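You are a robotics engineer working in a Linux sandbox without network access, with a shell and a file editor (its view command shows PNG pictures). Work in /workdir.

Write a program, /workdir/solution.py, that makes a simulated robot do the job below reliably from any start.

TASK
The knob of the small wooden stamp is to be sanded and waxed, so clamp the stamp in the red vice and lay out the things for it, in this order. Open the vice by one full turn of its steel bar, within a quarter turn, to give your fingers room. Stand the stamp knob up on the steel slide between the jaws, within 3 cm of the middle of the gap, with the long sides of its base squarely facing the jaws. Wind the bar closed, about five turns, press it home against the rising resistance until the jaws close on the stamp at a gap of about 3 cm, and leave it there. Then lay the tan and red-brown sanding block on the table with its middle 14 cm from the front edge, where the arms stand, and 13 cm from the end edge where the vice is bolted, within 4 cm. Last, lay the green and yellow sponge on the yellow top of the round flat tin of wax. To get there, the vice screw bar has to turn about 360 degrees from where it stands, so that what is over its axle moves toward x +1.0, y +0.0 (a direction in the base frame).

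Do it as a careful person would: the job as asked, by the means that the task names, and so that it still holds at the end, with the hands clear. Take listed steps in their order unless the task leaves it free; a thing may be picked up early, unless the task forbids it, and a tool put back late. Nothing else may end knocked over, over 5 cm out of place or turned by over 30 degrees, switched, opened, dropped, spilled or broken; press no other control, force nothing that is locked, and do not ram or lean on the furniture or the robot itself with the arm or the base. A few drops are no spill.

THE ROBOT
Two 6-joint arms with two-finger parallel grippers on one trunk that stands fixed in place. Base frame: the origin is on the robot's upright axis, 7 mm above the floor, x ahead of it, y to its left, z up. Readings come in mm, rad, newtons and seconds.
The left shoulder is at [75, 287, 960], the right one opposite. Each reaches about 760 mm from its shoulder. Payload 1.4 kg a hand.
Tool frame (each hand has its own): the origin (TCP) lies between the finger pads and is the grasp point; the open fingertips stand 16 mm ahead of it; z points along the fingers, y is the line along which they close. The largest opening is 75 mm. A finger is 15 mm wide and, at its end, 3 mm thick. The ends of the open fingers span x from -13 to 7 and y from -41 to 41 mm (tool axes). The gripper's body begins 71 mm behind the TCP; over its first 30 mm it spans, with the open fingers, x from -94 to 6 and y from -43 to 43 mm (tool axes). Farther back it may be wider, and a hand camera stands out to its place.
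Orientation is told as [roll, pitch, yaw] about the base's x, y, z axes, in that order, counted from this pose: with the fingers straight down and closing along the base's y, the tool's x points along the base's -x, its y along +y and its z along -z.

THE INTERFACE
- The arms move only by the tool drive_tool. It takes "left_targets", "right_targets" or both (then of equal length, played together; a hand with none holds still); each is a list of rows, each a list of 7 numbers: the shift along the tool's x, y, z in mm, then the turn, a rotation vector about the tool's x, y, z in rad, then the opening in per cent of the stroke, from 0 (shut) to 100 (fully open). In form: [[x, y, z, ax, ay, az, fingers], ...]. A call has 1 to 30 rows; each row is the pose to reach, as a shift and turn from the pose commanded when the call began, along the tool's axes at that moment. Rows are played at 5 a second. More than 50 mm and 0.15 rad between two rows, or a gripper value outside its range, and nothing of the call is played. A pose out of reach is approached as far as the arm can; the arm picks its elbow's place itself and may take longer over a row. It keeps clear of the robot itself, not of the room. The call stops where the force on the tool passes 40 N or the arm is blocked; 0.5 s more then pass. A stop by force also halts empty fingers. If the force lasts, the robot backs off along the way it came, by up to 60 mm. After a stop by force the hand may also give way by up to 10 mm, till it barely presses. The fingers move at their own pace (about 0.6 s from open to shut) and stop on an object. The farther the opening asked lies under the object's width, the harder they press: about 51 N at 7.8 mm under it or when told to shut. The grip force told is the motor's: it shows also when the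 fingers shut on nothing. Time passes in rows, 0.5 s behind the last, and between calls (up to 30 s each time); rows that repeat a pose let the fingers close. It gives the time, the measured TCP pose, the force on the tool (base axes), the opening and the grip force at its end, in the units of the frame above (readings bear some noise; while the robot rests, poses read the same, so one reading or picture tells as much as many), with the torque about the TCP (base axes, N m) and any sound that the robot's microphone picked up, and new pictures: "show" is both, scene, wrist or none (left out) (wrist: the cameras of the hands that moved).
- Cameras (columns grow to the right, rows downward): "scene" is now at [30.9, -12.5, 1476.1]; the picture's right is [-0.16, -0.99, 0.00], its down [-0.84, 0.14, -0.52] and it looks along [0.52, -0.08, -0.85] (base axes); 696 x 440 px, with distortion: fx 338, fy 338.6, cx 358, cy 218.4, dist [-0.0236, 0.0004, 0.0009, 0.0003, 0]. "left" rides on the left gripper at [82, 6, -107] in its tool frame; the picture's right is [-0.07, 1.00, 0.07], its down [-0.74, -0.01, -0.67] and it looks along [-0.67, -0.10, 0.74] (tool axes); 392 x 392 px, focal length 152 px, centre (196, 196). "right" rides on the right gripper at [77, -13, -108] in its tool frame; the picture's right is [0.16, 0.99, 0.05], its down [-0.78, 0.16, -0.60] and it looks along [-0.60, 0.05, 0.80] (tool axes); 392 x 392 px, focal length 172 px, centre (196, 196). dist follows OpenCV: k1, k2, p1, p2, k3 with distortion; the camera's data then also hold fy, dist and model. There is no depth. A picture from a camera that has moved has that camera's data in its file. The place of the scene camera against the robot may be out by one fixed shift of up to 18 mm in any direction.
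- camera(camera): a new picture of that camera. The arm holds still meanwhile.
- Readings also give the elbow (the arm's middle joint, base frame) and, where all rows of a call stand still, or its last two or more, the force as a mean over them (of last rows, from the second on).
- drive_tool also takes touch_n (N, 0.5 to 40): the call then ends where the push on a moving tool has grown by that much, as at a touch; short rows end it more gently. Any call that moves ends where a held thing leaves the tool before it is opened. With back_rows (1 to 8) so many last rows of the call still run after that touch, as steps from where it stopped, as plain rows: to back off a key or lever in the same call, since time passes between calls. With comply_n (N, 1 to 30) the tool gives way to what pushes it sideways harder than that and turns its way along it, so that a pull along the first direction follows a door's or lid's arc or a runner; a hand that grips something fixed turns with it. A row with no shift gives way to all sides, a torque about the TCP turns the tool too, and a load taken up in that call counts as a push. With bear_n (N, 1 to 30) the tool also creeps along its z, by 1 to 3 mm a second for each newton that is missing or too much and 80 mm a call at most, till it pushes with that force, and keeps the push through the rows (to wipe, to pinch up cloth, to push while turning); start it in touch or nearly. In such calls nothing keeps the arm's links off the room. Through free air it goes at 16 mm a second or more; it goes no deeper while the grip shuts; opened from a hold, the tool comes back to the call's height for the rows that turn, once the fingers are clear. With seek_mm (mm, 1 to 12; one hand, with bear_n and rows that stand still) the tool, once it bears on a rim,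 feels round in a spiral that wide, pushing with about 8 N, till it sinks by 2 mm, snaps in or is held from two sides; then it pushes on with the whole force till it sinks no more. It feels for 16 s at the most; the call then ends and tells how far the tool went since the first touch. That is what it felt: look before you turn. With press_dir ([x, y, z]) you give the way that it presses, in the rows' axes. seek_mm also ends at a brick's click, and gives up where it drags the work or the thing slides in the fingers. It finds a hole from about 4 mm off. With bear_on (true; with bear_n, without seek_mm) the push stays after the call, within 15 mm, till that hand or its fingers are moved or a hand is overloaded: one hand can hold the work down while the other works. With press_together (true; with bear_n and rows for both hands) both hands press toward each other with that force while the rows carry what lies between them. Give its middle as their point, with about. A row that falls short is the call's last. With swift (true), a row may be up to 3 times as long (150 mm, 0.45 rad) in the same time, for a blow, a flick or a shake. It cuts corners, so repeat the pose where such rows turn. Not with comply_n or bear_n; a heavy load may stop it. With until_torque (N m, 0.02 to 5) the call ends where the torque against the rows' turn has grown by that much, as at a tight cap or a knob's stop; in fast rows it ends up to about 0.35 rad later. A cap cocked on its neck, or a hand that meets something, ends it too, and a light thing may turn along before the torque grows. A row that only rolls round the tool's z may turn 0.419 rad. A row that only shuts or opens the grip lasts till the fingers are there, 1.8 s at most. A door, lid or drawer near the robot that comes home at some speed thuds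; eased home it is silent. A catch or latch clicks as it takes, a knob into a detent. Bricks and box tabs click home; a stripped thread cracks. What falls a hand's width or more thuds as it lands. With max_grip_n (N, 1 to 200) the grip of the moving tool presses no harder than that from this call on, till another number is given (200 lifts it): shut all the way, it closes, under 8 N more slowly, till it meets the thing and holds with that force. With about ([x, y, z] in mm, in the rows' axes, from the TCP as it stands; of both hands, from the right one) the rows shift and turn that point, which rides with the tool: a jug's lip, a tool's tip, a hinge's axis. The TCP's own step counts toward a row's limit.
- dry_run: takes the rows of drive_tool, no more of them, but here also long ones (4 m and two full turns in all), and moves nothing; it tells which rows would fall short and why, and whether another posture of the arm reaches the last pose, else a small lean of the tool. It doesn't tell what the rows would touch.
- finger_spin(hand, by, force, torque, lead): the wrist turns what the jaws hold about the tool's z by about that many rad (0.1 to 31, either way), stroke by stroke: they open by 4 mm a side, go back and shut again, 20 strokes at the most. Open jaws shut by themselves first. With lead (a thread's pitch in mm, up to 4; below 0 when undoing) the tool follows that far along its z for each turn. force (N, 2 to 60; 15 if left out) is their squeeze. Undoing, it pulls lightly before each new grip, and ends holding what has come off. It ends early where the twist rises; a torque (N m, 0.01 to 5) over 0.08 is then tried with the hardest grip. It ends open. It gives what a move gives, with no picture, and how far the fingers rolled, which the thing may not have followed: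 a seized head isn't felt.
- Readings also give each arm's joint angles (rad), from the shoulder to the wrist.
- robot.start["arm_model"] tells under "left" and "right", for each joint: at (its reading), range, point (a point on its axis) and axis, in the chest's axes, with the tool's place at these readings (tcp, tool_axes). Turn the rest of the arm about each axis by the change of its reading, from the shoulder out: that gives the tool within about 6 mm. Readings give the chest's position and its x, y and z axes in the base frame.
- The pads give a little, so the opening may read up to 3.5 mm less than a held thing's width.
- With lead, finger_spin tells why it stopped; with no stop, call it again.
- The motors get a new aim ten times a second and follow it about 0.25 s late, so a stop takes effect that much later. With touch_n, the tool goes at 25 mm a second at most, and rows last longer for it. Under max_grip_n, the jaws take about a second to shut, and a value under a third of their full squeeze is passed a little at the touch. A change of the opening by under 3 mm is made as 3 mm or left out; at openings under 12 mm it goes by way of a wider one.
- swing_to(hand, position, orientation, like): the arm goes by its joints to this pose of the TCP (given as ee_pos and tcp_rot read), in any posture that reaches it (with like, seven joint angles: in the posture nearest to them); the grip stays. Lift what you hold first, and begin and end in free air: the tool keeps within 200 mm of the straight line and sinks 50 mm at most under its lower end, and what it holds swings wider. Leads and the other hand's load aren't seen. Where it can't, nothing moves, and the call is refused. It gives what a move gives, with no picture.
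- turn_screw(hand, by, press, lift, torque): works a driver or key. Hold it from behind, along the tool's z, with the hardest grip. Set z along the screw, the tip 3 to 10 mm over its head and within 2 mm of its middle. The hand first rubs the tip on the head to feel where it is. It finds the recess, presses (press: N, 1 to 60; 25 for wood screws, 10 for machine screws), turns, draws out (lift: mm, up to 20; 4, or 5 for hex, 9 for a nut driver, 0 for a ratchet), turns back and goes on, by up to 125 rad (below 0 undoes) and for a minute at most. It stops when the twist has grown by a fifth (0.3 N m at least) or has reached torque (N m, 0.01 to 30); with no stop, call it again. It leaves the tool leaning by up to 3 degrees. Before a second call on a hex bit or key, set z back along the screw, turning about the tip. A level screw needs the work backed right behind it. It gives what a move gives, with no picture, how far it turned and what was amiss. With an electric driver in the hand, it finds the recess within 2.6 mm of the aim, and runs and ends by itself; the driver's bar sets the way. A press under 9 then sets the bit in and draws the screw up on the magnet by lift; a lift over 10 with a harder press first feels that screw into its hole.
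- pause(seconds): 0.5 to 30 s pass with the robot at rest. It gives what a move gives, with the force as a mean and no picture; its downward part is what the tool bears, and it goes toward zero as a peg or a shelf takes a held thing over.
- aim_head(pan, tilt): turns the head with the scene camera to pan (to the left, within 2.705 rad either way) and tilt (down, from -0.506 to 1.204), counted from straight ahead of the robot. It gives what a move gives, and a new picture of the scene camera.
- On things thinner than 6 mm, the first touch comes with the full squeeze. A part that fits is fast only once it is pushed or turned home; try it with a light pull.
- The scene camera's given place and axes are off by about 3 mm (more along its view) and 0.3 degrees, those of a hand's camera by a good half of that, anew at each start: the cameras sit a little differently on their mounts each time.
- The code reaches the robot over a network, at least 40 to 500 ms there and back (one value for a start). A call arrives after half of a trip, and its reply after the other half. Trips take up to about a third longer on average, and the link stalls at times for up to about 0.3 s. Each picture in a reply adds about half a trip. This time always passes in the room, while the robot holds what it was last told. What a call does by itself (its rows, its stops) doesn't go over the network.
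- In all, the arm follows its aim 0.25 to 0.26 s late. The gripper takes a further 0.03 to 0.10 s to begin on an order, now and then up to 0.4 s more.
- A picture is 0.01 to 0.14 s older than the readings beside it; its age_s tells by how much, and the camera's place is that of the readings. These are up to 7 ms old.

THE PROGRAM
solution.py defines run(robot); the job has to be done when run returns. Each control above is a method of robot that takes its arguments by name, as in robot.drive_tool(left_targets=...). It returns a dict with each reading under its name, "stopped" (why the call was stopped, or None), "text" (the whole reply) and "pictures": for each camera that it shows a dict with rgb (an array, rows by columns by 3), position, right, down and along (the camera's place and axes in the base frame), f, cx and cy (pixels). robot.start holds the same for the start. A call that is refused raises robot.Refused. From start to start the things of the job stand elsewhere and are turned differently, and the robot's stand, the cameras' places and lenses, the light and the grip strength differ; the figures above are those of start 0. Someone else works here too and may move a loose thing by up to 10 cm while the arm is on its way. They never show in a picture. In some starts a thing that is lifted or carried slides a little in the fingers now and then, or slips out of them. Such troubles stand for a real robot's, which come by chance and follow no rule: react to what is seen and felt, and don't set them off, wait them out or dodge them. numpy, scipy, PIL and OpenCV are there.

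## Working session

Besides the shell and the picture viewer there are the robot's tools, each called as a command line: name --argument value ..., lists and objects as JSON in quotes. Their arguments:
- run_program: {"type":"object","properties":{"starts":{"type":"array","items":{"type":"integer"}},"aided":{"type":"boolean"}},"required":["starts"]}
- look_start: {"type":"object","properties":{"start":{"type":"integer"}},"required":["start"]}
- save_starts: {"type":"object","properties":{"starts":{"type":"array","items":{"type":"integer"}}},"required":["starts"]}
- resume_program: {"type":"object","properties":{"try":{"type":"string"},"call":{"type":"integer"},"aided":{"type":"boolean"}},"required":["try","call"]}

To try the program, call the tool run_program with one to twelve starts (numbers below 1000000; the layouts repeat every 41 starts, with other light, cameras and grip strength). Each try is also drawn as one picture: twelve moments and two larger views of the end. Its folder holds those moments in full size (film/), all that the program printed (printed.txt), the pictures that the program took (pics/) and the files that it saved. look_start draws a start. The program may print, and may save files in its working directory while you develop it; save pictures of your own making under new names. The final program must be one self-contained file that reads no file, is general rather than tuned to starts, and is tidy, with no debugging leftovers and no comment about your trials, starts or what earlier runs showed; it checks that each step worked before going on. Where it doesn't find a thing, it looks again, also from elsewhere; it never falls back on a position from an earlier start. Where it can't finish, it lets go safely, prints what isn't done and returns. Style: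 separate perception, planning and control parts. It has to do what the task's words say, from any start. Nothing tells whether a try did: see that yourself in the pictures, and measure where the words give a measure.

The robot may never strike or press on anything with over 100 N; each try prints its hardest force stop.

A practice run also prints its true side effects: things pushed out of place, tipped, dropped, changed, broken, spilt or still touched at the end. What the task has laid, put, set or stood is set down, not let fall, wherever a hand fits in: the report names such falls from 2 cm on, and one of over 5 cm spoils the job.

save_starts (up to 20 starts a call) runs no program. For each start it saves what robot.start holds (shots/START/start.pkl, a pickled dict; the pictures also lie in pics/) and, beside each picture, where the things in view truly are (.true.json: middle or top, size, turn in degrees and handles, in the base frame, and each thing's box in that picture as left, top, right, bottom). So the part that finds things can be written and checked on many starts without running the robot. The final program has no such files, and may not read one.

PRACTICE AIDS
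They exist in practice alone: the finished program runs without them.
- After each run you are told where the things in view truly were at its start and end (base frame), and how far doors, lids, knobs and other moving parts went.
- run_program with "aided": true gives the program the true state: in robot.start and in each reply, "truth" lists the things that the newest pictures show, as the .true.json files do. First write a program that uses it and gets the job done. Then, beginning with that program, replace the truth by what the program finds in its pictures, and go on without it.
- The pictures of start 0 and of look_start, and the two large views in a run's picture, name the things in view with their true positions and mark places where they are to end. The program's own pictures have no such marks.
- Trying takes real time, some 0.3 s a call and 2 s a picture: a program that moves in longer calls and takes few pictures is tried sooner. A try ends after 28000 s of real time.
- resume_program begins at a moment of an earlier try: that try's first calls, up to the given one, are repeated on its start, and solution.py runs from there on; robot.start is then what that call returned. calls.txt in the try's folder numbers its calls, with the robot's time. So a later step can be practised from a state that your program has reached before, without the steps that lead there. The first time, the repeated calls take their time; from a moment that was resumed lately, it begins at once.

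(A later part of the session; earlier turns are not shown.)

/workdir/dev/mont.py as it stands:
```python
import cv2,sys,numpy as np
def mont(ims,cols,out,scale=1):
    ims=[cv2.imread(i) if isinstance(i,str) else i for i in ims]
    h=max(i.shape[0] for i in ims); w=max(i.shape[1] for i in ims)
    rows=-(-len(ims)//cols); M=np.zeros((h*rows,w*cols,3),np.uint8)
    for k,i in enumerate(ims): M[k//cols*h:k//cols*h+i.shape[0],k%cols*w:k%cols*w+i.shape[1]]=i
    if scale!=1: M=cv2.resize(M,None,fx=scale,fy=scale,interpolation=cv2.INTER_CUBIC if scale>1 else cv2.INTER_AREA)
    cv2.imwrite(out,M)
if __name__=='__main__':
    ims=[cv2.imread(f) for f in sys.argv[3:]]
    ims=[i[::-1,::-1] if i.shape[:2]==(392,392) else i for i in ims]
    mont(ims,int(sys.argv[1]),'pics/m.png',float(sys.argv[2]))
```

run_program --starts '[270,271,272,273,274,275,276,277,278,279,280,281]'

```text
start 270: the program ran to its end; ended at 928 s after 537 calls; force stops 0; side effects: none; picture: runs/038_start270/film.png
truly, at the start (base frame, mm): vice screw bar middle [666.0, -181.0, 869.0], turned to 3400.0 degrees (shut 0.0, open 200.0); grade stamp middle [517.0, 207.0, 861.0], turned -130.0 degrees; vice jaw middle [661.0, -103.0, 894.0], slid to 59.5 (shut 0.0, open 84.0); sanding block middle [656.0, 303.0, 837.0], turned -169.0 degrees; right front corner of the table top [397.0, 173.0, 821.0], turned -87.0 degrees; scouring sponge middle [436.0, 338.0, 838.0]; tin of table wax middle [404.0, 203.0, 832.0], turned 101.0 degrees; moisture meter middle [659.0, 434.0, 834.0], turned -45.0 degrees
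truly, at the end (base frame, mm): vice screw bar middle [664.0, -150.0, 869.0], turned to 1637.0 degrees (shut 0.0, open 200.0); grade stamp middle [650.0, -59.0, 926.0], turned -178.0 degrees; vice jaw middle [659.0, -72.0, 894.0], slid to 28.7 (shut 0.0, open 84.0); sanding block middle [397.0, 60.0, 837.0], turned 177.0 degrees; right front corner of the table top [397.0, 173.0, 821.0], turned -87.0 degrees; scouring sponge middle [406.0, 202.0, 860.0]; tin of table wax middle [404.0, 203.0, 832.0], turned 101.0 degrees
truly, parts that move: vice screw bar turns from 0 (shut) to 200 (open) degrees: 3400 at the start, 1637 to 3755 on the way, 1637 at the end; vice jaw slides from 0 (shut) to 84 (open) mm: 59.5 at the start, 28.7 to 65.7 on the way, 28.7 at the end; sander switch turns from -22 (shut) to 22 (open) degrees: -22 at the start, -22 to -22 on the way, -22 at the end; moisture meter power key slides from 0 (shut) to 2 (open) mm: -0 at the start, -0 to -0 on the way, -0 at the end; sanding disc turns from 0 (shut) to 360 (open) degrees: 0 at the start, 0 to 0 on the way, 0 at the end
The job is done.

start 271: the program ran to its end; ended at 906 s after 579 calls; force stops 0; side effects: none; picture: runs/038_start271/film.png
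truly, at the start (base frame, mm): vice screw bar middle [706.0, -197.0, 857.0], turned to 3400.0 degrees (shut 0.0, open 200.0); grade stamp middle [518.0, -44.0, 849.0], turned 2.0 degrees; vice jaw middle [706.0, -119.0, 882.0], slid to 59.2 (shut 0.0, open 84.0); sanding block middle [743.0, 238.0, 824.0], turned 1.0 degrees; right front corner of the table top [463.0, 173.0, 809.0], turned -90.0 degrees; scouring sponge middle [549.0, 326.0, 826.0]; tin of table wax middle [410.0, 341.0, 820.0], turned -57.0 degrees; moisture meter middle [754.0, 469.0, 823.0], turned -22.0 degrees
truly, at the end (base frame, mm): vice screw bar middle [706.0, -166.0, 857.0], turned to 1620.7 degrees (shut 0.0, open 200.0); grade stamp middle [707.0, -75.0, 913.0], turned -9.0 degrees; vice jaw middle [706.0, -88.0, 882.0], slid to 28.2 (shut 0.0, open 84.0); sanding block middle [467.0, 58.0, 824.0], turned -14.0 degrees; right front corner of the table top [463.0, 173.0, 809.0], turned -90.0 degrees; scouring sponge middle [411.0, 341.0, 848.0]; tin of table wax middle [410.0, 341.0, 820.0], turned -57.0 degrees
truly, parts that move: vice screw bar turns from 0 (shut) to 200 (open) degrees: 3400 at the start, 1619.8 to 3753.1 on the way, 1620.7 at the end; vice jaw slides from 0 (shut) to 84 (open) mm: 59.2 at the start, 28.2 to 65.3 on the way, 28.2 at the end; sander switch turns from -22 (shut) to 22 (open) degrees: -22 at the start, -22 to -22 on the way, -22 at the end; sanding disc turns from 0 (shut) to 360 (open) degrees: 0 at the start, 0 to 0 on the way, 0 at the end
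The job is done.

start 272: the program ran to its end; ended at 777 s after 565 calls; force stops 0; side effects: none; picture: runs/038_start272/film.png
truly, at the start (base frame, mm): vice screw bar middle [609.0, -200.0, 814.0], turned to 3400.0 degrees (shut 0.0, open 200.0); grade stamp middle [429.0, 6.0, 807.0], turned 55.0 degrees; vice jaw middle [607.0, -127.0, 838.0], slid to 55.4 (shut 0.0, open 78.0); sanding block middle [693.0, 260.0, 783.0], turned 11.0 degrees; right front corner of the table top [370.0, 137.0, 769.0], turned -88.0 degrees; scouring sponge middle [466.0, 197.0, 785.0]; tin of table wax middle [310.0, 268.0, 780.0], turned 61.0 degrees; moisture meter middle [638.0, 389.0, 782.0], turned -79.0 degrees; sound slat middle [740.0, 516.0, 779.0], turned 0.0 degrees; blue-stained slat middle [755.0, 539.0, 818.0], turned 5.0 degrees; sander switch middle [813.0, 169.0, 826.0], turned to -22.0 degrees (shut -22.0, open 22.0)
truly, at the end (base frame, mm): vice screw bar middle [609.0, -171.0, 814.0], turned to 1632.5 degrees (shut 0.0, open 200.0); grade stamp middle [608.0, -85.0, 868.0], turned 1.0 degrees; vice jaw middle [606.0, -98.0, 838.0], slid to 26.6 (shut 0.0, open 78.0); sanding block middle [391.0, 40.0, 783.0], turned -3.0 degrees; right front corner of the table top [370.0, 137.0, 769.0], turned -88.0 degrees; scouring sponge middle [315.0, 268.0, 806.0]; tin of table wax middle [310.0, 268.0, 780.0], turned 61.0 degrees
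truly, parts that move: vice screw bar turns from 0 (shut) to 200 (open) degrees: 3400 at the start, 1632.5 to 3751.9 on the way, 1632.5 at the end; vice jaw slides from 0 (shut) to 78 (open) mm: 55.4 at the start, 26.6 to 61.1 on the way, 26.6 at the end; sander switch turns from -22 (shut) to 22 (open) degrees: -22 at the start, -22 to -22 on the way, -22 at the end; moisture meter power key slides from 0 (shut) to 1 (open) mm: -0 at the start, -0 to -0 on the way, -0 at the end; sanding disc turns from 0 (shut) to 360 (open) degrees: 0 at the start, 0 to 0 on the way, 0 at the end
The job is done.

start 273: the program ran to its end; ended at 1193 s after 629 calls; force stops 0; side effects: none; picture: runs/038_start273/film.png
truly, at the start (base frame, mm): vice screw bar middle [726.0, -123.0, 868.0], turned to 3400.0 degrees (shut 0.0, open 200.0); grade stamp middle [511.0, 156.0, 860.0], turned -15.0 degrees; vice jaw middle [717.0, -46.0, 893.0], slid to 59.0 (shut 0.0, open 83.0); sanding block middle [737.0, 282.0, 835.0], turned 82.0 degrees; right front corner of the table top [444.0, 215.0, 820.0], turned -84.0 degrees; scouring sponge middle [535.0, 235.0, 837.0]; tin of table wax middle [399.0, 317.0, 831.0], turned 174.0 degrees; moisture meter middle [639.0, 453.0, 834.0], turned -109.0 degrees
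truly, at the end (base frame, mm): vice screw bar middle [722.0, -92.0, 868.0], turned to 1627.6 degrees (shut 0.0, open 200.0); grade stamp middle [705.0, -1.0, 925.0], turned 4.0 degrees; vice jaw middle [714.0, -15.0, 893.0], slid to 28.2 (shut 0.0, open 83.0); sanding block middle [456.0, 105.0, 835.0], turned 110.0 degrees; right front corner of the table top [444.0, 215.0, 820.0], turned -84.0 degrees; scouring sponge middle [408.0, 313.0, 859.0]; tin of table wax middle [399.0, 317.0, 831.0], turned 174.0 degrees
truly, parts that move: vice screw bar turns from 0 (shut) to 200 (open) degrees: 3400 at the start, 1627.6 to 3758.2 on the way, 1627.6 at the end; vice jaw slides from 0 (shut) to 83 (open) mm: 59 at the start, 28.2 to 65.2 on the way, 28.2 at the end; sander switch turns from -22 (shut) to 22 (open) degrees: -22 at the start, -22 to -22 on the way, -22 at the end; moisture meter power key slides from 0 (shut) to 2 (open) mm: -0 at the start, -0 to -0 on the way, -0 at the end; sanding disc turns from 0 (shut) to 360 (open) degrees: 0 at the start, 0 to 0 on the way, 0 at the end
The job is done.

start 274: the program ran to its end; ended at 984 s after 675 calls; force stops 0; side effects: none; picture: runs/038_start274/film.png
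truly, at the start (base frame, mm): vice screw bar middle [738.0, -164.0, 855.0], turned to 3400.0 degrees (shut 0.0, open 200.0); grade stamp middle [627.0, -4.0, 846.0], turned 116.0 degrees; vice jaw middle [740.0, -86.0, 880.0], slid to 58.9 (shut 0.0, open 83.0); sanding block middle [759.0, 170.0, 823.0], turned -24.0 degrees; right front corner of the table top [504.0, 209.0, 807.0], turned -92.0 degrees; scouring sponge middle [548.0, 284.0, 824.0]; tin of table wax middle [425.0, 319.0, 818.0], turned 12.0 degrees; moisture meter middle [734.0, 407.0, 820.0], turned -86.0 degrees
truly, at the end (base frame, mm): vice screw bar middle [738.0, -133.0, 855.0], turned to 1632.7 degrees (shut 0.0, open 200.0); grade stamp middle [735.0, -41.0, 912.0], turned 178.0 degrees; vice jaw middle [741.0, -56.0, 880.0], slid to 28.3 (shut 0.0, open 83.0); sanding block middle [509.0, 96.0, 823.0], turned -27.0 degrees; right front corner of the table top [504.0, 209.0, 807.0], turned -92.0 degrees; scouring sponge middle [430.0, 321.0, 846.0]; tin of table wax middle [425.0, 319.0, 818.0], turned 12.0 degrees
truly, parts that move: vice screw bar turns from 0 (shut) to 200 (open) degrees: 3400 at the start, 1632.7 to 3756.8 on the way, 1632.7 at the end; vice jaw slides from 0 (shut) to 83 (open) mm: 58.9 at the start, 28.3 to 65.1 on the way, 28.3 at the end; sander switch turns from -22 (shut) to 22 (open) degrees: -22 at the start, -22 to -22 on the way, -22 at the end; sanding disc turns from 0 (shut) to 360 (open) degrees: 0 at the start, 0 to 0 on the way, 0 at the end
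The job is done.

start 275: the program ran to its end; ended at 960 s after 536 calls; force stops 0; side effects: none; picture: runs/038_start275/film.png
truly, at the start (base frame, mm): vice screw bar middle [623.0, -169.0, 792.0], turned to 3400.0 degrees (shut 0.0, open 200.0); grade stamp middle [480.0, 65.0, 784.0], turned -99.0 degrees; vice jaw middle [620.0, -97.0, 815.0], slid to 54.8 (shut 0.0, open 77.0); sanding block middle [672.0, 261.0, 761.0], turned -34.0 degrees; right front corner of the table top [379.0, 159.0, 747.0], turned -87.0 degrees; scouring sponge middle [450.0, 184.0, 763.0]; tin of table wax middle [287.0, 301.0, 757.0], turned -163.0 degrees
truly, at the end (base frame, mm): vice screw bar middle [622.0, -141.0, 792.0], turned to 1626.2 degrees (shut 0.0, open 200.0); grade stamp middle [616.0, -56.0, 844.0], turned 177.0 degrees; vice jaw middle [618.0, -69.0, 815.0], slid to 26.2 (shut 0.0, open 77.0); sanding block middle [389.0, 64.0, 761.0], turned -35.0 degrees; right front corner of the table top [379.0, 159.0, 747.0], turned -87.0 degrees; scouring sponge middle [286.0, 301.0, 783.0]; tin of table wax middle [287.0, 301.0, 757.0], turned -163.0 degrees
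truly, parts that move: vice screw bar turns from 0 (shut) to 200 (open) degrees: 3400 at the start, 1626.2 to 3753.9 on the way, 1626.2 at the end; vice jaw slides from 0 (shut) to 77 (open) mm: 54.8 at the start, 26.2 to 60.5 on the way, 26.2 at the end; sander switch turns from -22 (shut) to 22 (open) degrees: -22 at the start, -22 to -22 on the way, -22 at the end; sanding disc turns from 0 (shut) to 360 (open) degrees: 0 at the start, 0 to 0 on the way, 0 at the end; moisture meter power key slides from 0 (shut) to 1 (open) mm: -0 at the start, -0 to -0 on the way, -0 at the end
The job is done.

start 276: the program ran to its end; ended at 763 s after 563 calls; force stops 0; side effects: none; picture: runs/038_start276/film.png
truly, at the start (base frame, mm): vice screw bar middle [611.0, -235.0, 805.0], turned to 3400.0 degrees (shut 0.0, open 200.0); grade stamp middle [478.0, -50.0, 797.0], turned 37.0 degrees; vice jaw middle [612.0, -162.0, 829.0], slid to 55.5 (shut 0.0, open 78.0); sanding block middle [669.0, 147.0, 774.0], turned -125.0 degrees; right front corner of the table top [383.0, 111.0, 760.0], turned -90.0 degrees; scouring sponge middle [511.0, 168.0, 776.0]; tin of table wax middle [308.0, 184.0, 770.0], turned 99.0 degrees; moisture meter power key middle [557.0, 320.0, 785.0], slid to -0.0 (shut 0.0, open 1.0); moisture meter middle [581.0, 301.0, 773.0], turned -38.0 degrees; sound slat middle [733.0, 527.0, 770.0], turned -11.0 degrees; blue-stained slat middle [782.0, 500.0, 809.0], turned 3.0 degrees
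truly, at the end (base frame, mm): vice screw bar middle [611.0, -206.0, 805.0], turned to 1629.6 degrees (shut 0.0, open 200.0); grade stamp middle [615.0, -122.0, 858.0], turned 5.0 degrees; vice jaw middle [612.0, -133.0, 829.0], slid to 26.6 (shut 0.0, open 78.0); sanding block middle [394.0, 15.0, 774.0], turned -179.0 degrees; right front corner of the table top [383.0, 111.0, 760.0], turned -90.0 degrees; scouring sponge middle [309.0, 182.0, 796.0]; tin of table wax middle [308.0, 184.0, 770.0], turned 99.0 degrees
truly, parts that move: vice screw bar turns from 0 (shut) to 200 (open) degrees: 3400 at the start, 1629.6 to 3752.5 on the way, 1629.6 at the end; vice jaw slides from 0 (shut) to 78 (open) mm: 55.5 at the start, 26.6 to 61.2 on the way, 26.6 at the end; moisture meter power key slides from 0 (shut) to 1 (open) mm: -0 at the start, -0 to -0 on the way, -0 at the end; sander switch turns from -22 (shut) to 22 (open) degrees: -22 at the start, -22 to -22 on the way, -22 at the end; sanding disc turns from 0 (shut) to 360 (open) degrees: 0 at the start, 0 to 0 on the way, 0 at the end
The job is done.

start 277: the program ran to its end; ended at 889 s after 540 calls; force stops 0; side effects: none; picture: runs/038_start277/film.png
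truly, at the start (base frame, mm): vice screw bar middle [378.0, -599.0, 804.0], turned to 3400.0 degrees (shut 0.0, open 200.0); grade stamp middle [390.0, -289.0, 796.0], turned 6.0 degrees; vice jaw middle [423.0, -541.0, 827.0], slid to 55.5 (shut 0.0, open 78.0); sanding block middle [609.0, -299.0, 773.0], turned -99.0 degrees; right front corner of the table top [410.0, -185.0, 759.0], turned -128.0 degrees; scouring sponge middle [433.0, -185.0, 774.0]; tin of table wax middle [471.0, -48.0, 769.0], turned -167.0 degrees
truly, at the end (base frame, mm): vice screw bar middle [396.0, -576.0, 804.0], turned to 1636.4 degrees (shut 0.0, open 200.0); grade stamp middle [449.0, -509.0, 857.0], turned -38.0 degrees; vice jaw middle [441.0, -519.0, 827.0], slid to 26.7 (shut 0.0, open 78.0); sanding block middle [362.0, -266.0, 773.0], turned -114.0 degrees; right front corner of the table top [410.0, -185.0, 759.0], turned -128.0 degrees; scouring sponge middle [473.0, -48.0, 795.0]; tin of table wax middle [471.0, -48.0, 769.0], turned -167.0 degrees
truly, parts that move: vice screw bar turns from 0 (shut) to 200 (open) degrees: 3400 at the start, 1636.4 to 3756.9 on the way, 1636.4 at the end; vice jaw slides from 0 (shut) to 78 (open) mm: 55.5 at the start, 26.7 to 61.4 on the way, 26.7 at the end; sander switch turns from -22 (shut) to 22 (open) degrees: -22 at the start, -22 to -22 on the way, -22 at the end; moisture meter power key slides from 0 (shut) to 1 (open) mm: -0 at the start, -0 to -0 on the way, -0 at the end; sanding disc turns from 0 (shut) to 360 (open) degrees: 0 at the start, 0 to 0 on the way, 0 at the end
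The job is done.

start 278: the program ran to its end; ended at 779 s after 538 calls; force stops 0; side effects: none; picture: runs/038_start278/film.png
truly, at the start (base frame, mm): vice screw bar middle [656.0, -185.0, 855.0], turned to 3400.0 degrees (shut 0.0, open 200.0); grade stamp middle [456.0, -6.0, 847.0], turned -85.0 degrees; vice jaw middle [650.0, -108.0, 880.0], slid to 58.3 (shut 0.0, open 82.0); sanding block middle [669.0, 142.0, 823.0], turned -61.0 degrees; right front corner of the table top [385.0, 156.0, 808.0], turned -85.0 degrees; scouring sponge middle [460.0, 303.0, 825.0]; tin of table wax middle [338.0, 223.0, 819.0], turned -100.0 degrees; moisture meter middle [676.0, 450.0, 821.0], turned -26.0 degrees
truly, at the end (base frame, mm): vice screw bar middle [654.0, -154.0, 855.0], turned to 1639.0 degrees (shut 0.0, open 200.0); grade stamp middle [646.0, -65.0, 911.0], turned -175.0 degrees; vice jaw middle [647.0, -78.0, 880.0], slid to 28.1 (shut 0.0, open 82.0); sanding block middle [398.0, 43.0, 823.0], turned -31.0 degrees; right front corner of the table top [385.0, 156.0, 808.0], turned -85.0 degrees; scouring sponge middle [345.0, 222.0, 846.0]; tin of table wax middle [338.0, 223.0, 819.0], turned -100.0 degrees
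truly, parts that move: vice screw bar turns from 0 (shut) to 200 (open) degrees: 3400 at the start, 1639 to 3755.5 on the way, 1639 at the end; vice jaw slides from 0 (shut) to 82 (open) mm: 58.3 at the start, 28.1 to 64.4 on the way, 28.1 at the end; sander switch turns from -22 (shut) to 22 (open) degrees: -22 at the start, -22 to -22 on the way, -22 at the end; sanding disc turns from 0 (shut) to 360 (open) degrees: 0 at the start, 0 to 0 on the way, 0 at the end
The job is done.

start 279: the program ran to its end; ended at 724 s after 524 calls; force stops 0; side effects: none; picture: runs/038_start279/film.png
truly, at the start (base frame, mm): vice screw bar middle [576.0, -255.0, 773.0], turned to 3400.0 degrees (shut 0.0, open 200.0); grade stamp middle [436.0, -3.0, 765.0], turned -77.0 degrees; vice jaw middle [576.0, -184.0, 796.0], slid to 53.6 (shut 0.0, open 76.0); sanding block middle [541.0, 186.0, 743.0], turned 13.0 degrees; right front corner of the table top [355.0, 79.0, 729.0], turned -90.0 degrees; scouring sponge middle [397.0, 102.0, 745.0]; tin of table wax middle [284.0, 120.0, 739.0], turned 107.0 degrees
truly, at the end (base frame, mm): vice screw bar middle [576.0, -227.0, 773.0], turned to 1634.4 degrees (shut 0.0, open 200.0); grade stamp middle [576.0, -145.0, 824.0], turned -2.0 degrees; vice jaw middle [576.0, -156.0, 796.0], slid to 25.8 (shut 0.0, open 76.0); sanding block middle [364.0, -3.0, 743.0], turned -1.0 degrees; right front corner of the table top [355.0, 79.0, 729.0], turned -90.0 degrees; scouring sponge middle [294.0, 121.0, 765.0]; tin of table wax middle [284.0, 120.0, 739.0], turned 107.0 degrees
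truly, parts that move: vice screw bar turns from 0 (shut) to 200 (open) degrees: 3400 at the start, 1634.4 to 3756 on the way, 1634.4 at the end; vice jaw slides from 0 (shut) to 76 (open) mm: 53.6 at the start, 25.8 to 59.2 on the way, 25.8 at the end; sander switch turns from -22 (shut) to 22 (open) degrees: -22 at the start, -22 to -22 on the way, -22 at the end; sanding disc turns from 0 (shut) to 360 (open) degrees: 0 at the start, 0 to 0 on the way, 0 at the end; moisture meter power key slides from 0 (shut) to 1 (open) mm: -0 at the start, -0 to -0 on the way, -0 at the end
The job is done.

start 280: the program ran to its end; ended at 802 s after 550 calls; force stops 0; side effects: none; picture: runs/038_start280/film.png
truly, at the start (base frame, mm): vice screw bar middle [635.0, -233.0, 793.0], turned to 3400.0 degrees (shut 0.0, open 200.0); grade stamp middle [466.0, -82.0, 786.0], turned 178.0 degrees; vice jaw middle [633.0, -161.0, 816.0], slid to 54.4 (shut 0.0, open 77.0); sanding block middle [713.0, 177.0, 764.0], turned 167.0 degrees; right front corner of the table top [400.0, 99.0, 749.0], turned -89.0 degrees; scouring sponge middle [486.0, 168.0, 765.0]; tin of table wax middle [328.0, 220.0, 759.0], turned 155.0 degrees
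truly, at the end (base frame, mm): vice screw bar middle [634.0, -204.0, 793.0], turned to 1612.2 degrees (shut 0.0, open 200.0); grade stamp middle [625.0, -120.0, 846.0], turned -170.0 degrees; vice jaw middle [632.0, -133.0, 816.0], slid to 25.8 (shut 0.0, open 77.0); sanding block middle [418.0, 7.0, 764.0], turned 167.0 degrees; right front corner of the table top [400.0, 99.0, 749.0], turned -89.0 degrees; scouring sponge middle [331.0, 216.0, 785.0]; tin of table wax middle [328.0, 220.0, 759.0], turned 155.0 degrees
truly, parts that move: vice screw bar turns from 0 (shut) to 200 (open) degrees: 3400 at the start, 1612.2 to 3756.5 on the way, 1612.2 at the end; vice jaw slides from 0 (shut) to 77 (open) mm: 54.4 at the start, 25.8 to 60.1 on the way, 25.8 at the end; sander switch turns from -22 (shut) to 22 (open) degrees: -22 at the start, -22 to -22 on the way, -22 at the end; moisture meter power key slides from 0 (shut) to 1 (open) mm: -0 at the start, -0 to -0 on the way, -0 at the end; sanding disc turns from 0 (shut) to 360 (open) degrees: 0 at the start, 0 to 0 on the way, 0 at the end
The job is done.

start 281: the program ran to its end; ended at 827 s after 557 calls; force stops 0; side effects: none; picture: runs/038_start281/film.png
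truly, at the start (base frame, mm): vice screw bar middle [639.0, -216.0, 858.0], turned to 3400.0 degrees (shut 0.0, open 200.0); grade stamp middle [471.0, 50.0, 849.0], turned -127.0 degrees; vice jaw middle [635.0, -139.0, 883.0], slid to 58.8 (shut 0.0, open 83.0); sanding block middle [678.0, 143.0, 826.0], turned 108.0 degrees; right front corner of the table top [380.0, 138.0, 810.0], turned -88.0 degrees; scouring sponge middle [468.0, 238.0, 827.0]; tin of table wax middle [344.0, 189.0, 821.0], turned -95.0 degrees; moisture meter middle [647.0, 363.0, 823.0], turned -101.0 degrees; moisture meter power key middle [654.0, 396.0, 836.0], slid to -0.0 (shut 0.0, open 2.0)
truly, at the end (base frame, mm): vice screw bar middle [637.0, -186.0, 858.0], turned to 1618.0 degrees (shut 0.0, open 200.0); grade stamp middle [631.0, -95.0, 914.0], turned 174.0 degrees; vice jaw middle [634.0, -108.0, 883.0], slid to 28.0 (shut 0.0, open 83.0); sanding block middle [387.0, 27.0, 826.0], turned 109.0 degrees; right front corner of the table top [380.0, 138.0, 810.0], turned -88.0 degrees; scouring sponge middle [345.0, 188.0, 849.0]; tin of table wax middle [344.0, 189.0, 821.0], turned -95.0 degrees
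truly, parts that move: vice screw bar turns from 0 (shut) to 200 (open) degrees: 3400 at the start, 1618 to 3754.3 on the way, 1618 at the end; vice jaw slides from 0 (shut) to 83 (open) mm: 58.8 at the start, 28 to 64.9 on the way, 28 at the end; moisture meter power key slides from 0 (shut) to 2 (open) mm: -0 at the start, -0 to -0 on the way, -0 at the end; sander switch turns from -22 (shut) to 22 (open) degrees: -22 at the start, -22 to -22 on the way, -22 at the end; sanding disc turns from 0 (shut) to 360 (open) degrees: 0 at the start, 0 to 0 on the way, 0 at the end
The job is done.
```

run_program --starts '[282,283,284,285,286]'

```text
start 282: the program ran to its end; ended at 911 s after 613 calls; force stops 0; side effects: none; picture: runs/039_start282/film.png
truly, at the start (base frame, mm): vice screw bar middle [748.0, -105.0, 850.0], turned to 3400.0 degrees (shut 0.0, open 200.0); grade stamp middle [565.0, 66.0, 842.0], turned -162.0 degrees; vice jaw middle [740.0, -30.0, 875.0], slid to 57.8 (shut 0.0, open 82.0); sanding block middle [789.0, 344.0, 819.0], turned -102.0 degrees; right front corner of the table top [468.0, 223.0, 803.0], turned -83.0 degrees; scouring sponge middle [564.0, 379.0, 820.0]; tin of table wax middle [391.0, 350.0, 814.0], turned -8.0 degrees; moisture meter power key middle [620.0, 530.0, 829.0], slid to -0.0 (shut 0.0, open 2.0); moisture meter middle [647.0, 511.0, 817.0], turned -35.0 degrees
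truly, at the end (base frame, mm): vice screw bar middle [745.0, -75.0, 850.0], turned to 1613.8 degrees (shut 0.0, open 200.0); grade stamp middle [728.0, 13.0, 906.0], turned 178.0 degrees; vice jaw middle [736.0, 0.0, 875.0], slid to 27.4 (shut 0.0, open 82.0); sanding block middle [484.0, 118.0, 819.0], turned -165.0 degrees; right front corner of the table top [468.0, 223.0, 803.0], turned -83.0 degrees; scouring sponge middle [398.0, 349.0, 841.0]; tin of table wax middle [391.0, 350.0, 814.0], turned -8.0 degrees
truly, parts that move: vice screw bar turns from 0 (shut) to 200 (open) degrees: 3400 at the start, 1613.8 to 3758.9 on the way, 1613.8 at the end; vice jaw slides from 0 (shut) to 82 (open) mm: 57.8 at the start, 27.4 to 63.9 on the way, 27.4 at the end; moisture meter power key slides from 0 (shut) to 2 (open) mm: -0 at the start, -0 to -0 on the way, -0 at the end; sander switch turns from -22 (shut) to 22 (open) degrees: -22 at the start, -22 to -22 on the way, -22 at the end; sanding disc turns from 0 (shut) to 360 (open) degrees: 0 at the start, 0 to 0 on the way, 0 at the end
The job is done.

start 283: the program ran to its end; ended at 737 s after 518 calls; force stops 0; side effects: none; picture: runs/039_start283/film.png
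truly, at the start (base frame, mm): vice screw bar middle [228.0, -605.0, 781.0], turned to 3400.0 degrees (shut 0.0, open 200.0); grade stamp middle [366.0, -359.0, 774.0], turned -159.0 degrees; vice jaw middle [282.0, -560.0, 804.0], slid to 53.6 (shut 0.0, open 76.0); sanding block middle [453.0, -415.0, 752.0], turned 175.0 degrees; right front corner of the table top [343.0, -222.0, 738.0], turned -141.0 degrees; scouring sponge middle [475.0, -197.0, 753.0]; tin of table wax middle [421.0, -96.0, 748.0], turned -140.0 degrees
truly, at the end (base frame, mm): vice screw bar middle [249.0, -588.0, 781.0], turned to 1633.0 degrees (shut 0.0, open 200.0); grade stamp middle [316.0, -539.0, 832.0], turned -46.0 degrees; vice jaw middle [304.0, -543.0, 804.0], slid to 25.7 (shut 0.0, open 76.0); sanding block middle [282.0, -286.0, 752.0], turned 175.0 degrees; right front corner of the table top [343.0, -222.0, 738.0], turned -141.0 degrees; scouring sponge middle [422.0, -96.0, 773.0]; tin of table wax middle [421.0, -96.0, 748.0], turned -140.0 degrees
truly, parts that move: vice screw bar turns from 0 (shut) to 200 (open) degrees: 3400 at the start, 1633 to 3760.9 on the way, 1633 at the end; vice jaw slides from 0 (shut) to 76 (open) mm: 53.6 at the start, 25.7 to 59.3 on the way, 25.7 at the end; sander switch turns from -22 (shut) to 22 (open) degrees: -22 at the start, -22 to -22 on the way, -22 at the end; moisture meter power key slides from 0 (shut) to 1 (open) mm: -0 at the start, -0 to -0 on the way, -0 at the end; sanding disc turns from 0 (shut) to 360 (open) degrees: 0 at the start, 0 to 0 on the way, 0 at the end
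The job is done.

start 284: the program ran to its end; ended at 923 s after 567 calls; force stops 0; side effects: none; picture: runs/039_start284/film.png
truly, at the start (base frame, mm): vice screw bar middle [686.0, -223.0, 864.0], turned to 3400.0 degrees (shut 0.0, open 200.0); grade stamp middle [535.0, -3.0, 855.0], turned -36.0 degrees; vice jaw middle [677.0, -146.0, 889.0], slid to 58.6 (shut 0.0, open 83.0); sanding block middle [622.0, 237.0, 832.0], turned 14.0 degrees; right front corner of the table top [401.0, 109.0, 816.0], turned -83.0 degrees; scouring sponge middle [470.0, 216.0, 833.0]; tin of table wax middle [342.0, 200.0, 827.0], turned -175.0 degrees; moisture meter middle [597.0, 351.0, 830.0], turned -13.0 degrees
truly, at the end (base frame, mm): vice screw bar middle [682.0, -193.0, 864.0], turned to 1615.5 degrees (shut 0.0, open 200.0); grade stamp middle [663.0, -103.0, 920.0], turned -2.0 degrees; vice jaw middle [673.0, -116.0, 889.0], slid to 27.9 (shut 0.0, open 83.0); sanding block middle [413.0, 0.0, 832.0], turned -1.0 degrees; right front corner of the table top [401.0, 109.0, 816.0], turned -83.0 degrees; scouring sponge middle [353.0, 196.0, 855.0]; tin of table wax middle [342.0, 200.0, 827.0], turned -175.0 degrees
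truly, parts that move: vice screw bar turns from 0 (shut) to 200 (open) degrees: 3400 at the start, 1615.5 to 3751.9 on the way, 1615.5 at the end; vice jaw slides from 0 (shut) to 83 (open) mm: 58.6 at the start, 27.9 to 64.7 on the way, 27.9 at the end; sander switch turns from -22 (shut) to 22 (open) degrees: -22 at the start, -22 to -22 on the way, -22 at the end; moisture meter power key slides from 0 (shut) to 2 (open) mm: -0 at the start, -0 to -0 on the way, -0 at the end; sanding disc turns from 0 (shut) to 360 (open) degrees: 0 at the start, 0 to 0 on the way, 0 at the end
The job is done.

start 285: the program ran to its end; ended at 763 s after 516 calls; force stops 0; side effects: none; picture: runs/039_start285/film.png
truly, at the start (base frame, mm): vice screw bar middle [443.0, -374.0, 848.0], turned to 3400.0 degrees (shut 0.0, open 200.0); grade stamp middle [446.0, -187.0, 840.0], turned -114.0 degrees; vice jaw middle [491.0, -314.0, 873.0], slid to 57.9 (shut 0.0, open 82.0); sanding block middle [689.0, -19.0, 816.0], turned -81.0 degrees; right front corner of the table top [481.0, 57.0, 801.0], turned -129.0 degrees; scouring sponge middle [581.0, 175.0, 818.0]; tin of table wax middle [546.0, 69.0, 812.0], turned 143.0 degrees
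truly, at the end (base frame, mm): vice screw bar middle [462.0, -350.0, 848.0], turned to 1638.3 degrees (shut 0.0, open 200.0); grade stamp middle [517.0, -281.0, 903.0], turned -38.0 degrees; vice jaw middle [510.0, -291.0, 873.0], slid to 27.9 (shut 0.0, open 82.0); sanding block middle [417.0, -31.0, 816.0], turned -60.0 degrees; right front corner of the table top [481.0, 57.0, 801.0], turned -129.0 degrees; scouring sponge middle [548.0, 70.0, 839.0]; tin of table wax middle [546.0, 69.0, 812.0], turned 143.0 degrees
truly, parts that move: vice screw bar turns from 0 (shut) to 200 (open) degrees: 3400 at the start, 1638.3 to 3758.1 on the way, 1638.3 at the end; vice jaw slides from 0 (shut) to 82 (open) mm: 57.9 at the start, 27.9 to 64.1 on the way, 27.9 at the end; sander switch turns from -22 (shut) to 22 (open) degrees: -22 at the start, -22 to -22 on the way, -22 at the end; moisture meter power key slides from 0 (shut) to 2 (open) mm: -0 at the start, -0 to -0 on the way, -0 at the end; sanding disc turns from 0 (shut) to 360 (open) degrees: 0 at the start, 0 to 0 on the way, 0 at the end
The job is done.

start 286: the program ran to its end; ended at 725 s after 528 calls; force stops 0; side effects: none; picture: runs/039_start286/film.png
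truly, at the start (base frame, mm): vice screw bar middle [627.0, -276.0, 875.0], turned to 3400.0 degrees (shut 0.0, open 200.0); grade stamp middle [506.0, 136.0, 867.0], turned 90.0 degrees; vice jaw middle [630.0, -198.0, 901.0], slid to 59.4 (shut 0.0, open 84.0); sanding block middle [690.0, 109.0, 844.0], turned -165.0 degrees; right front corner of the table top [394.0, 101.0, 827.0], turned -92.0 degrees; scouring sponge middle [419.0, 267.0, 844.0]; tin of table wax middle [348.0, 134.0, 838.0], turned -92.0 degrees; moisture meter middle [598.0, 376.0, 841.0], turned -59.0 degrees
truly, at the end (base frame, mm): vice screw bar middle [628.0, -245.0, 875.0], turned to 1600.7 degrees (shut 0.0, open 200.0); grade stamp middle [629.0, -150.0, 936.0], turned -2.0 degrees; vice jaw middle [631.0, -166.0, 901.0], slid to 28.0 (shut 0.0, open 84.0); sanding block middle [388.0, -8.0, 844.0], turned 165.0 degrees; scouring sponge middle [350.0, 132.0, 866.0]; tin of table wax middle [348.0, 134.0, 838.0], turned -92.0 degrees
truly, parts that move: vice screw bar turns from 0 (shut) to 200 (open) degrees: 3400 at the start, 1600.7 to 3754.9 on the way, 1600.7 at the end; vice jaw slides from 0 (shut) to 84 (open) mm: 59.4 at the start, 28 to 65.6 on the way, 28 at the end; sander switch turns from -22 (shut) to 22 (open) degrees: -22 at the start, -22 to -22 on the way, -22 at the end; moisture meter power key slides from 0 (shut) to 2 (open) mm: -0 at the start, -0 to -0 on the way, -0 at the end; sanding disc turns from 0 (shut) to 360 (open) degrees: 0 at the start, 0 to 0 on the way, 0 at the end
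The job is done.
```

```bash
cd /workdir; for d in runs/038_* runs/039_*; do echo $d $(grep -c aim_head $d/calls.txt) : $(grep aim_head $d/calls.txt | cut -d' ' -f1 | tr '\n' ' '); done; ls runs/037_start265/pics | tail -40 | tr '\n' ' '
```

```text
runs/038_start270 10 : 7 8 9 35 101 457 493 494 495 537
runs/038_start271 10 : 7 8 9 35 100 505 541 542 543 579
runs/038_start272 11 : 7 8 9 37 103 465 484 525 526 527 565
runs/038_start273 12 : 7 8 9 36 107 530 541 561 593 594 595 629
runs/038_start274 17 : 7 8 9 34 103 519 538 572 573 574 597 598 616 617 636 637 675
runs/038_start275 10 : 7 8 9 35 101 464 499 500 501 536
runs/038_start276 11 : 7 8 9 35 102 466 487 527 528 529 563
runs/038_start277 11 : 7 8 9 36 106 445 464 501 502 503 540
runs/038_start278 10 : 7 8 9 35 102 462 501 502 503 538
runs/038_start279 10 : 7 8 9 35 102 454 487 488 489 524
runs/038_start280 10 : 7 8 9 35 101 481 515 516 517 550
runs/038_start281 11 : 7 8 9 35 102 458 476 517 518 519 557
runs/039_start282 11 : 7 8 9 34 105 517 537 573 574 575 613
runs/039_start283 10 : 7 8 9 36 105 442 478 479 480 518
runs/039_start284 10 : 7 8 9 35 100 494 528 529 530 567
runs/039_start285 11 : 7 8 9 35 99 422 445 481 482 483 516
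runs/039_start286 10 : 7 8 9 34 101 457 490 491 492 528
549_scene.json 549_scene.png 552_left.json 552_left.png 556_left.json 556_left.png 569_scene.json 569_scene.png 572_left.json 572_left.png 576_left.json 576_left.png 591_left.json 591_left.png 609_scene.json 609_scene.png 610_scene.json 610_scene.png 611_scene.json 611_scene.png 614_left.json 614_left.png 619_left.json 619_left.png 630_scene.json 630_scene.png 631_scene.json 631_scene.png 634_left.json 634_left.png 639_left.json 639_left.png 650_left.json 650_left.png 651_left.json 651_left.png 652_scene.json 652_scene.png 668_scene.json 668_scene.png 
```

```bash
cd /workdir; cat > dev/t49.py <<'E'
# last N scene pictures of runs: run:N
import sys,glob,cv2,numpy as np
from mont import mont
ims=[]
for a in sys.argv[1:]:
    d,idx=a.split(':'); fs=sorted(glob.glob(f'runs/{d}/pics/*_scene.png'))
    for i in map(int,idx.split(',')):
        f=fs[-i]; im=cv2.imread(f)[110:350,170:490].copy(); cv2.putText(im,d[-3:]+' '+f.split('/')[-1][:3],(2,14),0,.5,(255,255,255),1); ims.append(im)
mont(ims,4,'pics/m.png',1)
E
python3 dev/t49.py 038_start274:9,7,5,3 037_start265:6,5,3,1 037_start267:7,6,5,4 038_start273:7,6,5,4; cat dev/w.py
```

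```text
@after(Arm,'play')
def _(r,s,*a,**k):
    j=G['job']
    if G.get('watch') and sys._getframe(2).f_code.co_name=='push_round' and G['watch'][0]<j.work.vice.gap<G['watch'][1]:
        f=sys._getframe(2).f_locals; sense=f['sense']; c=j.winder.crank; v=j.work.vice; sp=c.pushed_to(s.q,sense)
        F=np.array([v.spoke(sp+sense*math.pi/2),v.spoke(sp),v.axes[:,1]]); W=F@j.link.reply['right_wrist_force']; F=F@s.push()
        T={x['name']:x for x in j.link.robot.camera(camera='scene')['truth']}; b=T.get('vice screw bar',{}).get('now'); st=T.get('grade stamp',{})
        print('W',b,'sp %.0f'%(sp/DEG),F,W,st.get('yaw'),st.get('tilt'),file=TR,flush=True)
G['watch']=(22,30.5)
```

View /workdir/pics/m.png

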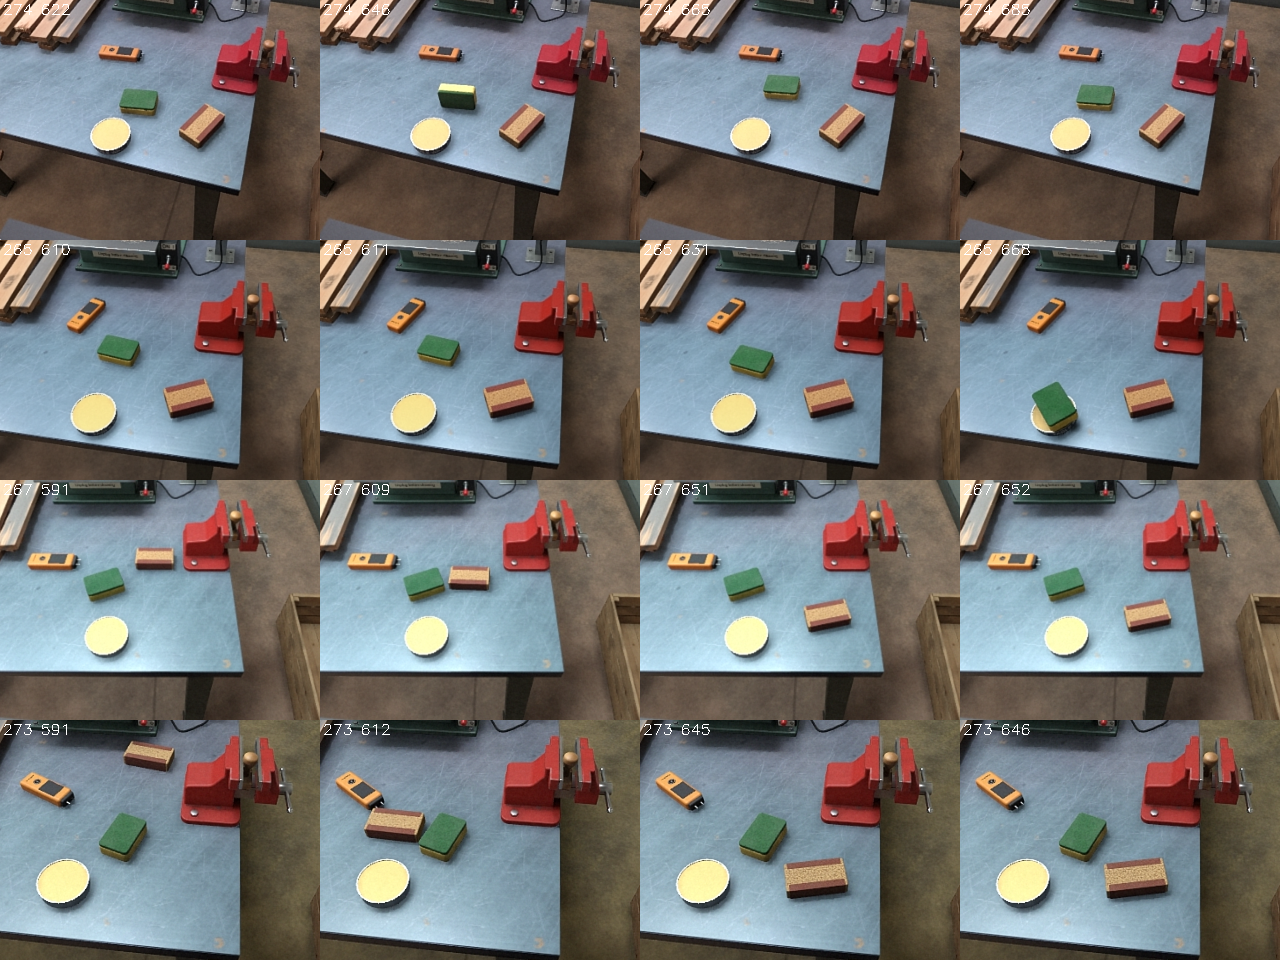

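```bash
cd /workdir && md5sum solution.py && cp solution.py dev/final_f3058d.py; sed -n 574,598p runs/038_start274/calls.txt | tr '\n' ';'; echo; sed -n 425,458p runs/039_start286/calls.txt | tr '\n' ';'; echo; grep -h wound runs/036_*/dbg.txt | grep -v "wound 3[0-9][0-9] "
```

```text
f3058ddd044d51ff70a5abcece3245bb  solution.py
574 810.1 s aim_head;575 815.0 s drive_tool;576 820.2 s drive_tool;577 820.4 s camera;578 822.2 s drive_tool;579 823.2 s drive_tool;580 824.4 s drive_tool;581 825.2 s drive_tool;582 825.4 s camera;583 826.5 s drive_tool;584 827.7 s drive_tool;585 828.7 s drive_tool;586 829.5 s drive_tool;587 830.4 s drive_tool;588 831.2 s drive_tool;589 836.3 s drive_tool;590 838.0 s drive_tool;591 839.8 s drive_tool;592 841.0 s drive_tool;593 842.0 s drive_tool;594 843.0 s drive_tool;595 848.4 s drive_tool;596 849.2 s swing_to;597 850.4 s aim_head;598 855.1 s aim_head;
425 568.7 s drive_tool;426 569.8 s drive_tool;427 570.9 s drive_tool;428 571.9 s drive_tool;429 573.0 s drive_tool;430 574.0 s drive_tool;431 575.0 s drive_tool;432 576.7 s drive_tool;433 576.8 s camera;434 580.5 s drive_tool;435 581.5 s drive_tool;436 582.6 s drive_tool;437 583.7 s drive_tool;438 584.7 s drive_tool;439 585.8 s drive_tool;440 586.9 s drive_tool;441 588.0 s drive_tool;442 589.0 s drive_tool;443 590.1 s drive_tool;444 591.1 s drive_tool;445 592.2 s drive_tool;446 593.2 s drive_tool;447 594.3 s drive_tool;448 595.1 s drive_tool;449 596.0 s drive_tool;450 597.9 s drive_tool;451 598.0 s camera;452 600.6 s drive_tool;453 605.6 s drive_tool;454 605.7 s camera;455 612.1 s drive_tool;456 613.0 s swing_to;457 614.1 s aim_head;458 619.8 s drive_tool;
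#467 wound 2132 gap 28.0 Fmed 1.6 [1.4 1.6 3.5 5.  6.7 7.5]
#516 wound 2139 gap 27.2 Fmed 1.3 [1.2 2.1 3.4 5.1 6.4 6.6]
#486 wound 2142 gap 27.0 Fmed 1.6 [5.9 6.1 6.1 6.1 6.8 7.9]
#476 wound 2143 gap 27.6 Fmed 1.9 [1.  1.7 3.5 6.3 7.4 8.2]
#419 wound 2135 gap 27.1 Fmed 1.8 [ 1.8  1.7  2.   4.6  8.7 10.8]
#467 wound 2126 gap 26.9 Fmed 1.3 [1.5 2.5 3.9 5.  6.5 7.4]
#457 wound 2132 gap 27.5 Fmed 1.6 [ 0.7  0.8  2.9  6.2  8.7 10. ]
#450 wound 2150 gap 27.0 Fmed 1.5 [0.8 1.1 3.1 5.9 8.2 9.7]
#457 wound 2138 gap 27.2 Fmed 1.5 [4.6 5.2 5.5 6.  7.1 7.5]
#458 wound 2137 gap 27.4 Fmed 1.6 [2.7 4.7 6.1 6.4 7.3 7.5]
#460 wound 2139 gap 26.9 Fmed 1.6 [0.8 0.8 2.1 4.4 7.5 9.9]
#465 wound 2131 gap 26.9 Fmed 1.4 [2.6 3.8 4.8 6.1 6.9 7.3]
```

```bash
cd /workdir && cat > dev/e13.py <<'E'
import numpy as np
def run(robot):
    s=robot.start
    print({k:s[k] for k in ('left_ee_pos','left_tcp_rot','left_gripper_width','left_wrist_force')})
    def look():
        r=robot.camera(camera='left')
        for t in r['truth']:
            if 'sponge' in t['name']: print({k:v for k,v in t.items() if k not in('box','name')})
    look()
    r=robot.drive_tool(left_targets=[[0,0,0,0,0,0,88]]*4,max_grip_n=5); print(r['left_gripper_width']); look()
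    r=robot.drive_tool(left_targets=[[0,0,0,0,0,0,78]]*4,max_grip_n=5); print(r['left_gripper_width']); look()
    r=robot.drive_tool(left_targets=[[0,0,0,0,0,0,0]]*4,max_grip_n=5); print(r['left_gripper_width']); look()
E
cp dev/e13.py solution.py
```

```text
(no output)
```

resume_program --try "038_start274" --call 588 --aided true

```text
start 274: the program ran to its end; ended at 839 s after 7 calls; force stops 0; side effects: wax pad is still touched; picture: runs/040_start274/film.png
truly, at the start (base frame, mm): vice screw bar middle [738.0, -164.0, 855.0], turned to 3400.0 degrees (shut 0.0, open 200.0); grade stamp middle [627.0, -4.0, 846.0], turned 116.0 degrees; vice jaw middle [740.0, -86.0, 880.0], slid to 58.9 (shut 0.0, open 83.0); sanding block middle [759.0, 170.0, 823.0], turned -24.0 degrees; right front corner of the table top [504.0, 209.0, 807.0], turned -92.0 degrees; scouring sponge middle [548.0, 284.0, 824.0]; tin of table wax middle [425.0, 319.0, 818.0], turned 12.0 degrees; moisture meter middle [734.0, 407.0, 820.0], turned -86.0 degrees
truly, at the end (base frame, mm): vice screw bar middle [738.0, -133.0, 855.0], turned to 1632.7 degrees (shut 0.0, open 200.0); grade stamp middle [735.0, -41.0, 912.0], turned 178.0 degrees; vice jaw middle [741.0, -56.0, 880.0], slid to 28.3 (shut 0.0, open 83.0); sanding block middle [509.0, 96.0, 823.0], turned -27.0 degrees; right front corner of the table top [504.0, 209.0, 807.0], turned -92.0 degrees; scouring sponge middle [549.0, 287.0, 841.0]; tin of table wax middle [425.0, 319.0, 818.0], turned 12.0 degrees; moisture meter middle [734.0, 407.0, 820.0], turned -86.0 degrees; sander switch middle [976.0, 216.0, 867.0], turned to -22.0 degrees (shut -22.0, open 22.0)
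truly, parts that move: vice screw bar turns from 0 (shut) to 200 (open) degrees: 3400 at the start, 1632.7 to 3756.8 on the way, 1632.7 at the end; vice jaw slides from 0 (shut) to 83 (open) mm: 58.9 at the start, 28.3 to 65.1 on the way, 28.3 at the end; sander switch turns from -22 (shut) to 22 (open) degrees: -22 at the start, -22 to -22 on the way, -22 at the end; sanding disc turns from 0 (shut) to 360 (open) degrees: 0 at the start, 0 to 0 on the way, 0 at the end
{'left_ee_pos': [552.4, 280.4, 837.2], 'left_tcp_rot': [0.073, -0.176, -1.438], 'left_gripper_width': 75.0, 'left_wrist_force': [-11.2, 0.9, -0.3]}
{'centre': [560.0, 288.0, 843.0], 'corners': [[590.0, 244.0, 864.0], [582.0, 337.0, 864.0], [529.0, 332.0, 822.0], [537.0, 239.0, 822.0]], 'top_z': 880.0}
66.0
{'centre': [542.0, 287.0, 841.0], 'corners': [[562.0, 240.0, 822.0], [553.0, 336.0, 820.0], [522.0, 334.0, 861.0], [530.0, 237.0, 860.0]], 'top_z': 874.0}
57.0
{'centre': [542.0, 287.0, 841.0], 'corners': [[562.0, 240.0, 822.0], [553.0, 336.0, 820.0], [522.0, 334.0, 861.0], [530.0, 237.0, 860.0]], 'top_z': 874.0}
30.6
{'centre': [549.0, 287.0, 841.0], 'corners': [[570.0, 241.0, 860.0], [559.0, 337.0, 862.0], [527.0, 334.0, 821.0], [539.0, 237.0, 820.0]], 'top_z': 874.0}
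```

```bash
cd /workdir && cp dev/final_f3058d.py solution.py; ls runs/040*/pics; python3 dev/mont.py 4 0.9 $(ls runs/040*/pics/*left.png | tail -4)
```

```text
640_left.json
640_left.png
642_left.json
642_left.png
644_left.json
644_left.png
646_left.json
646_left.png
```

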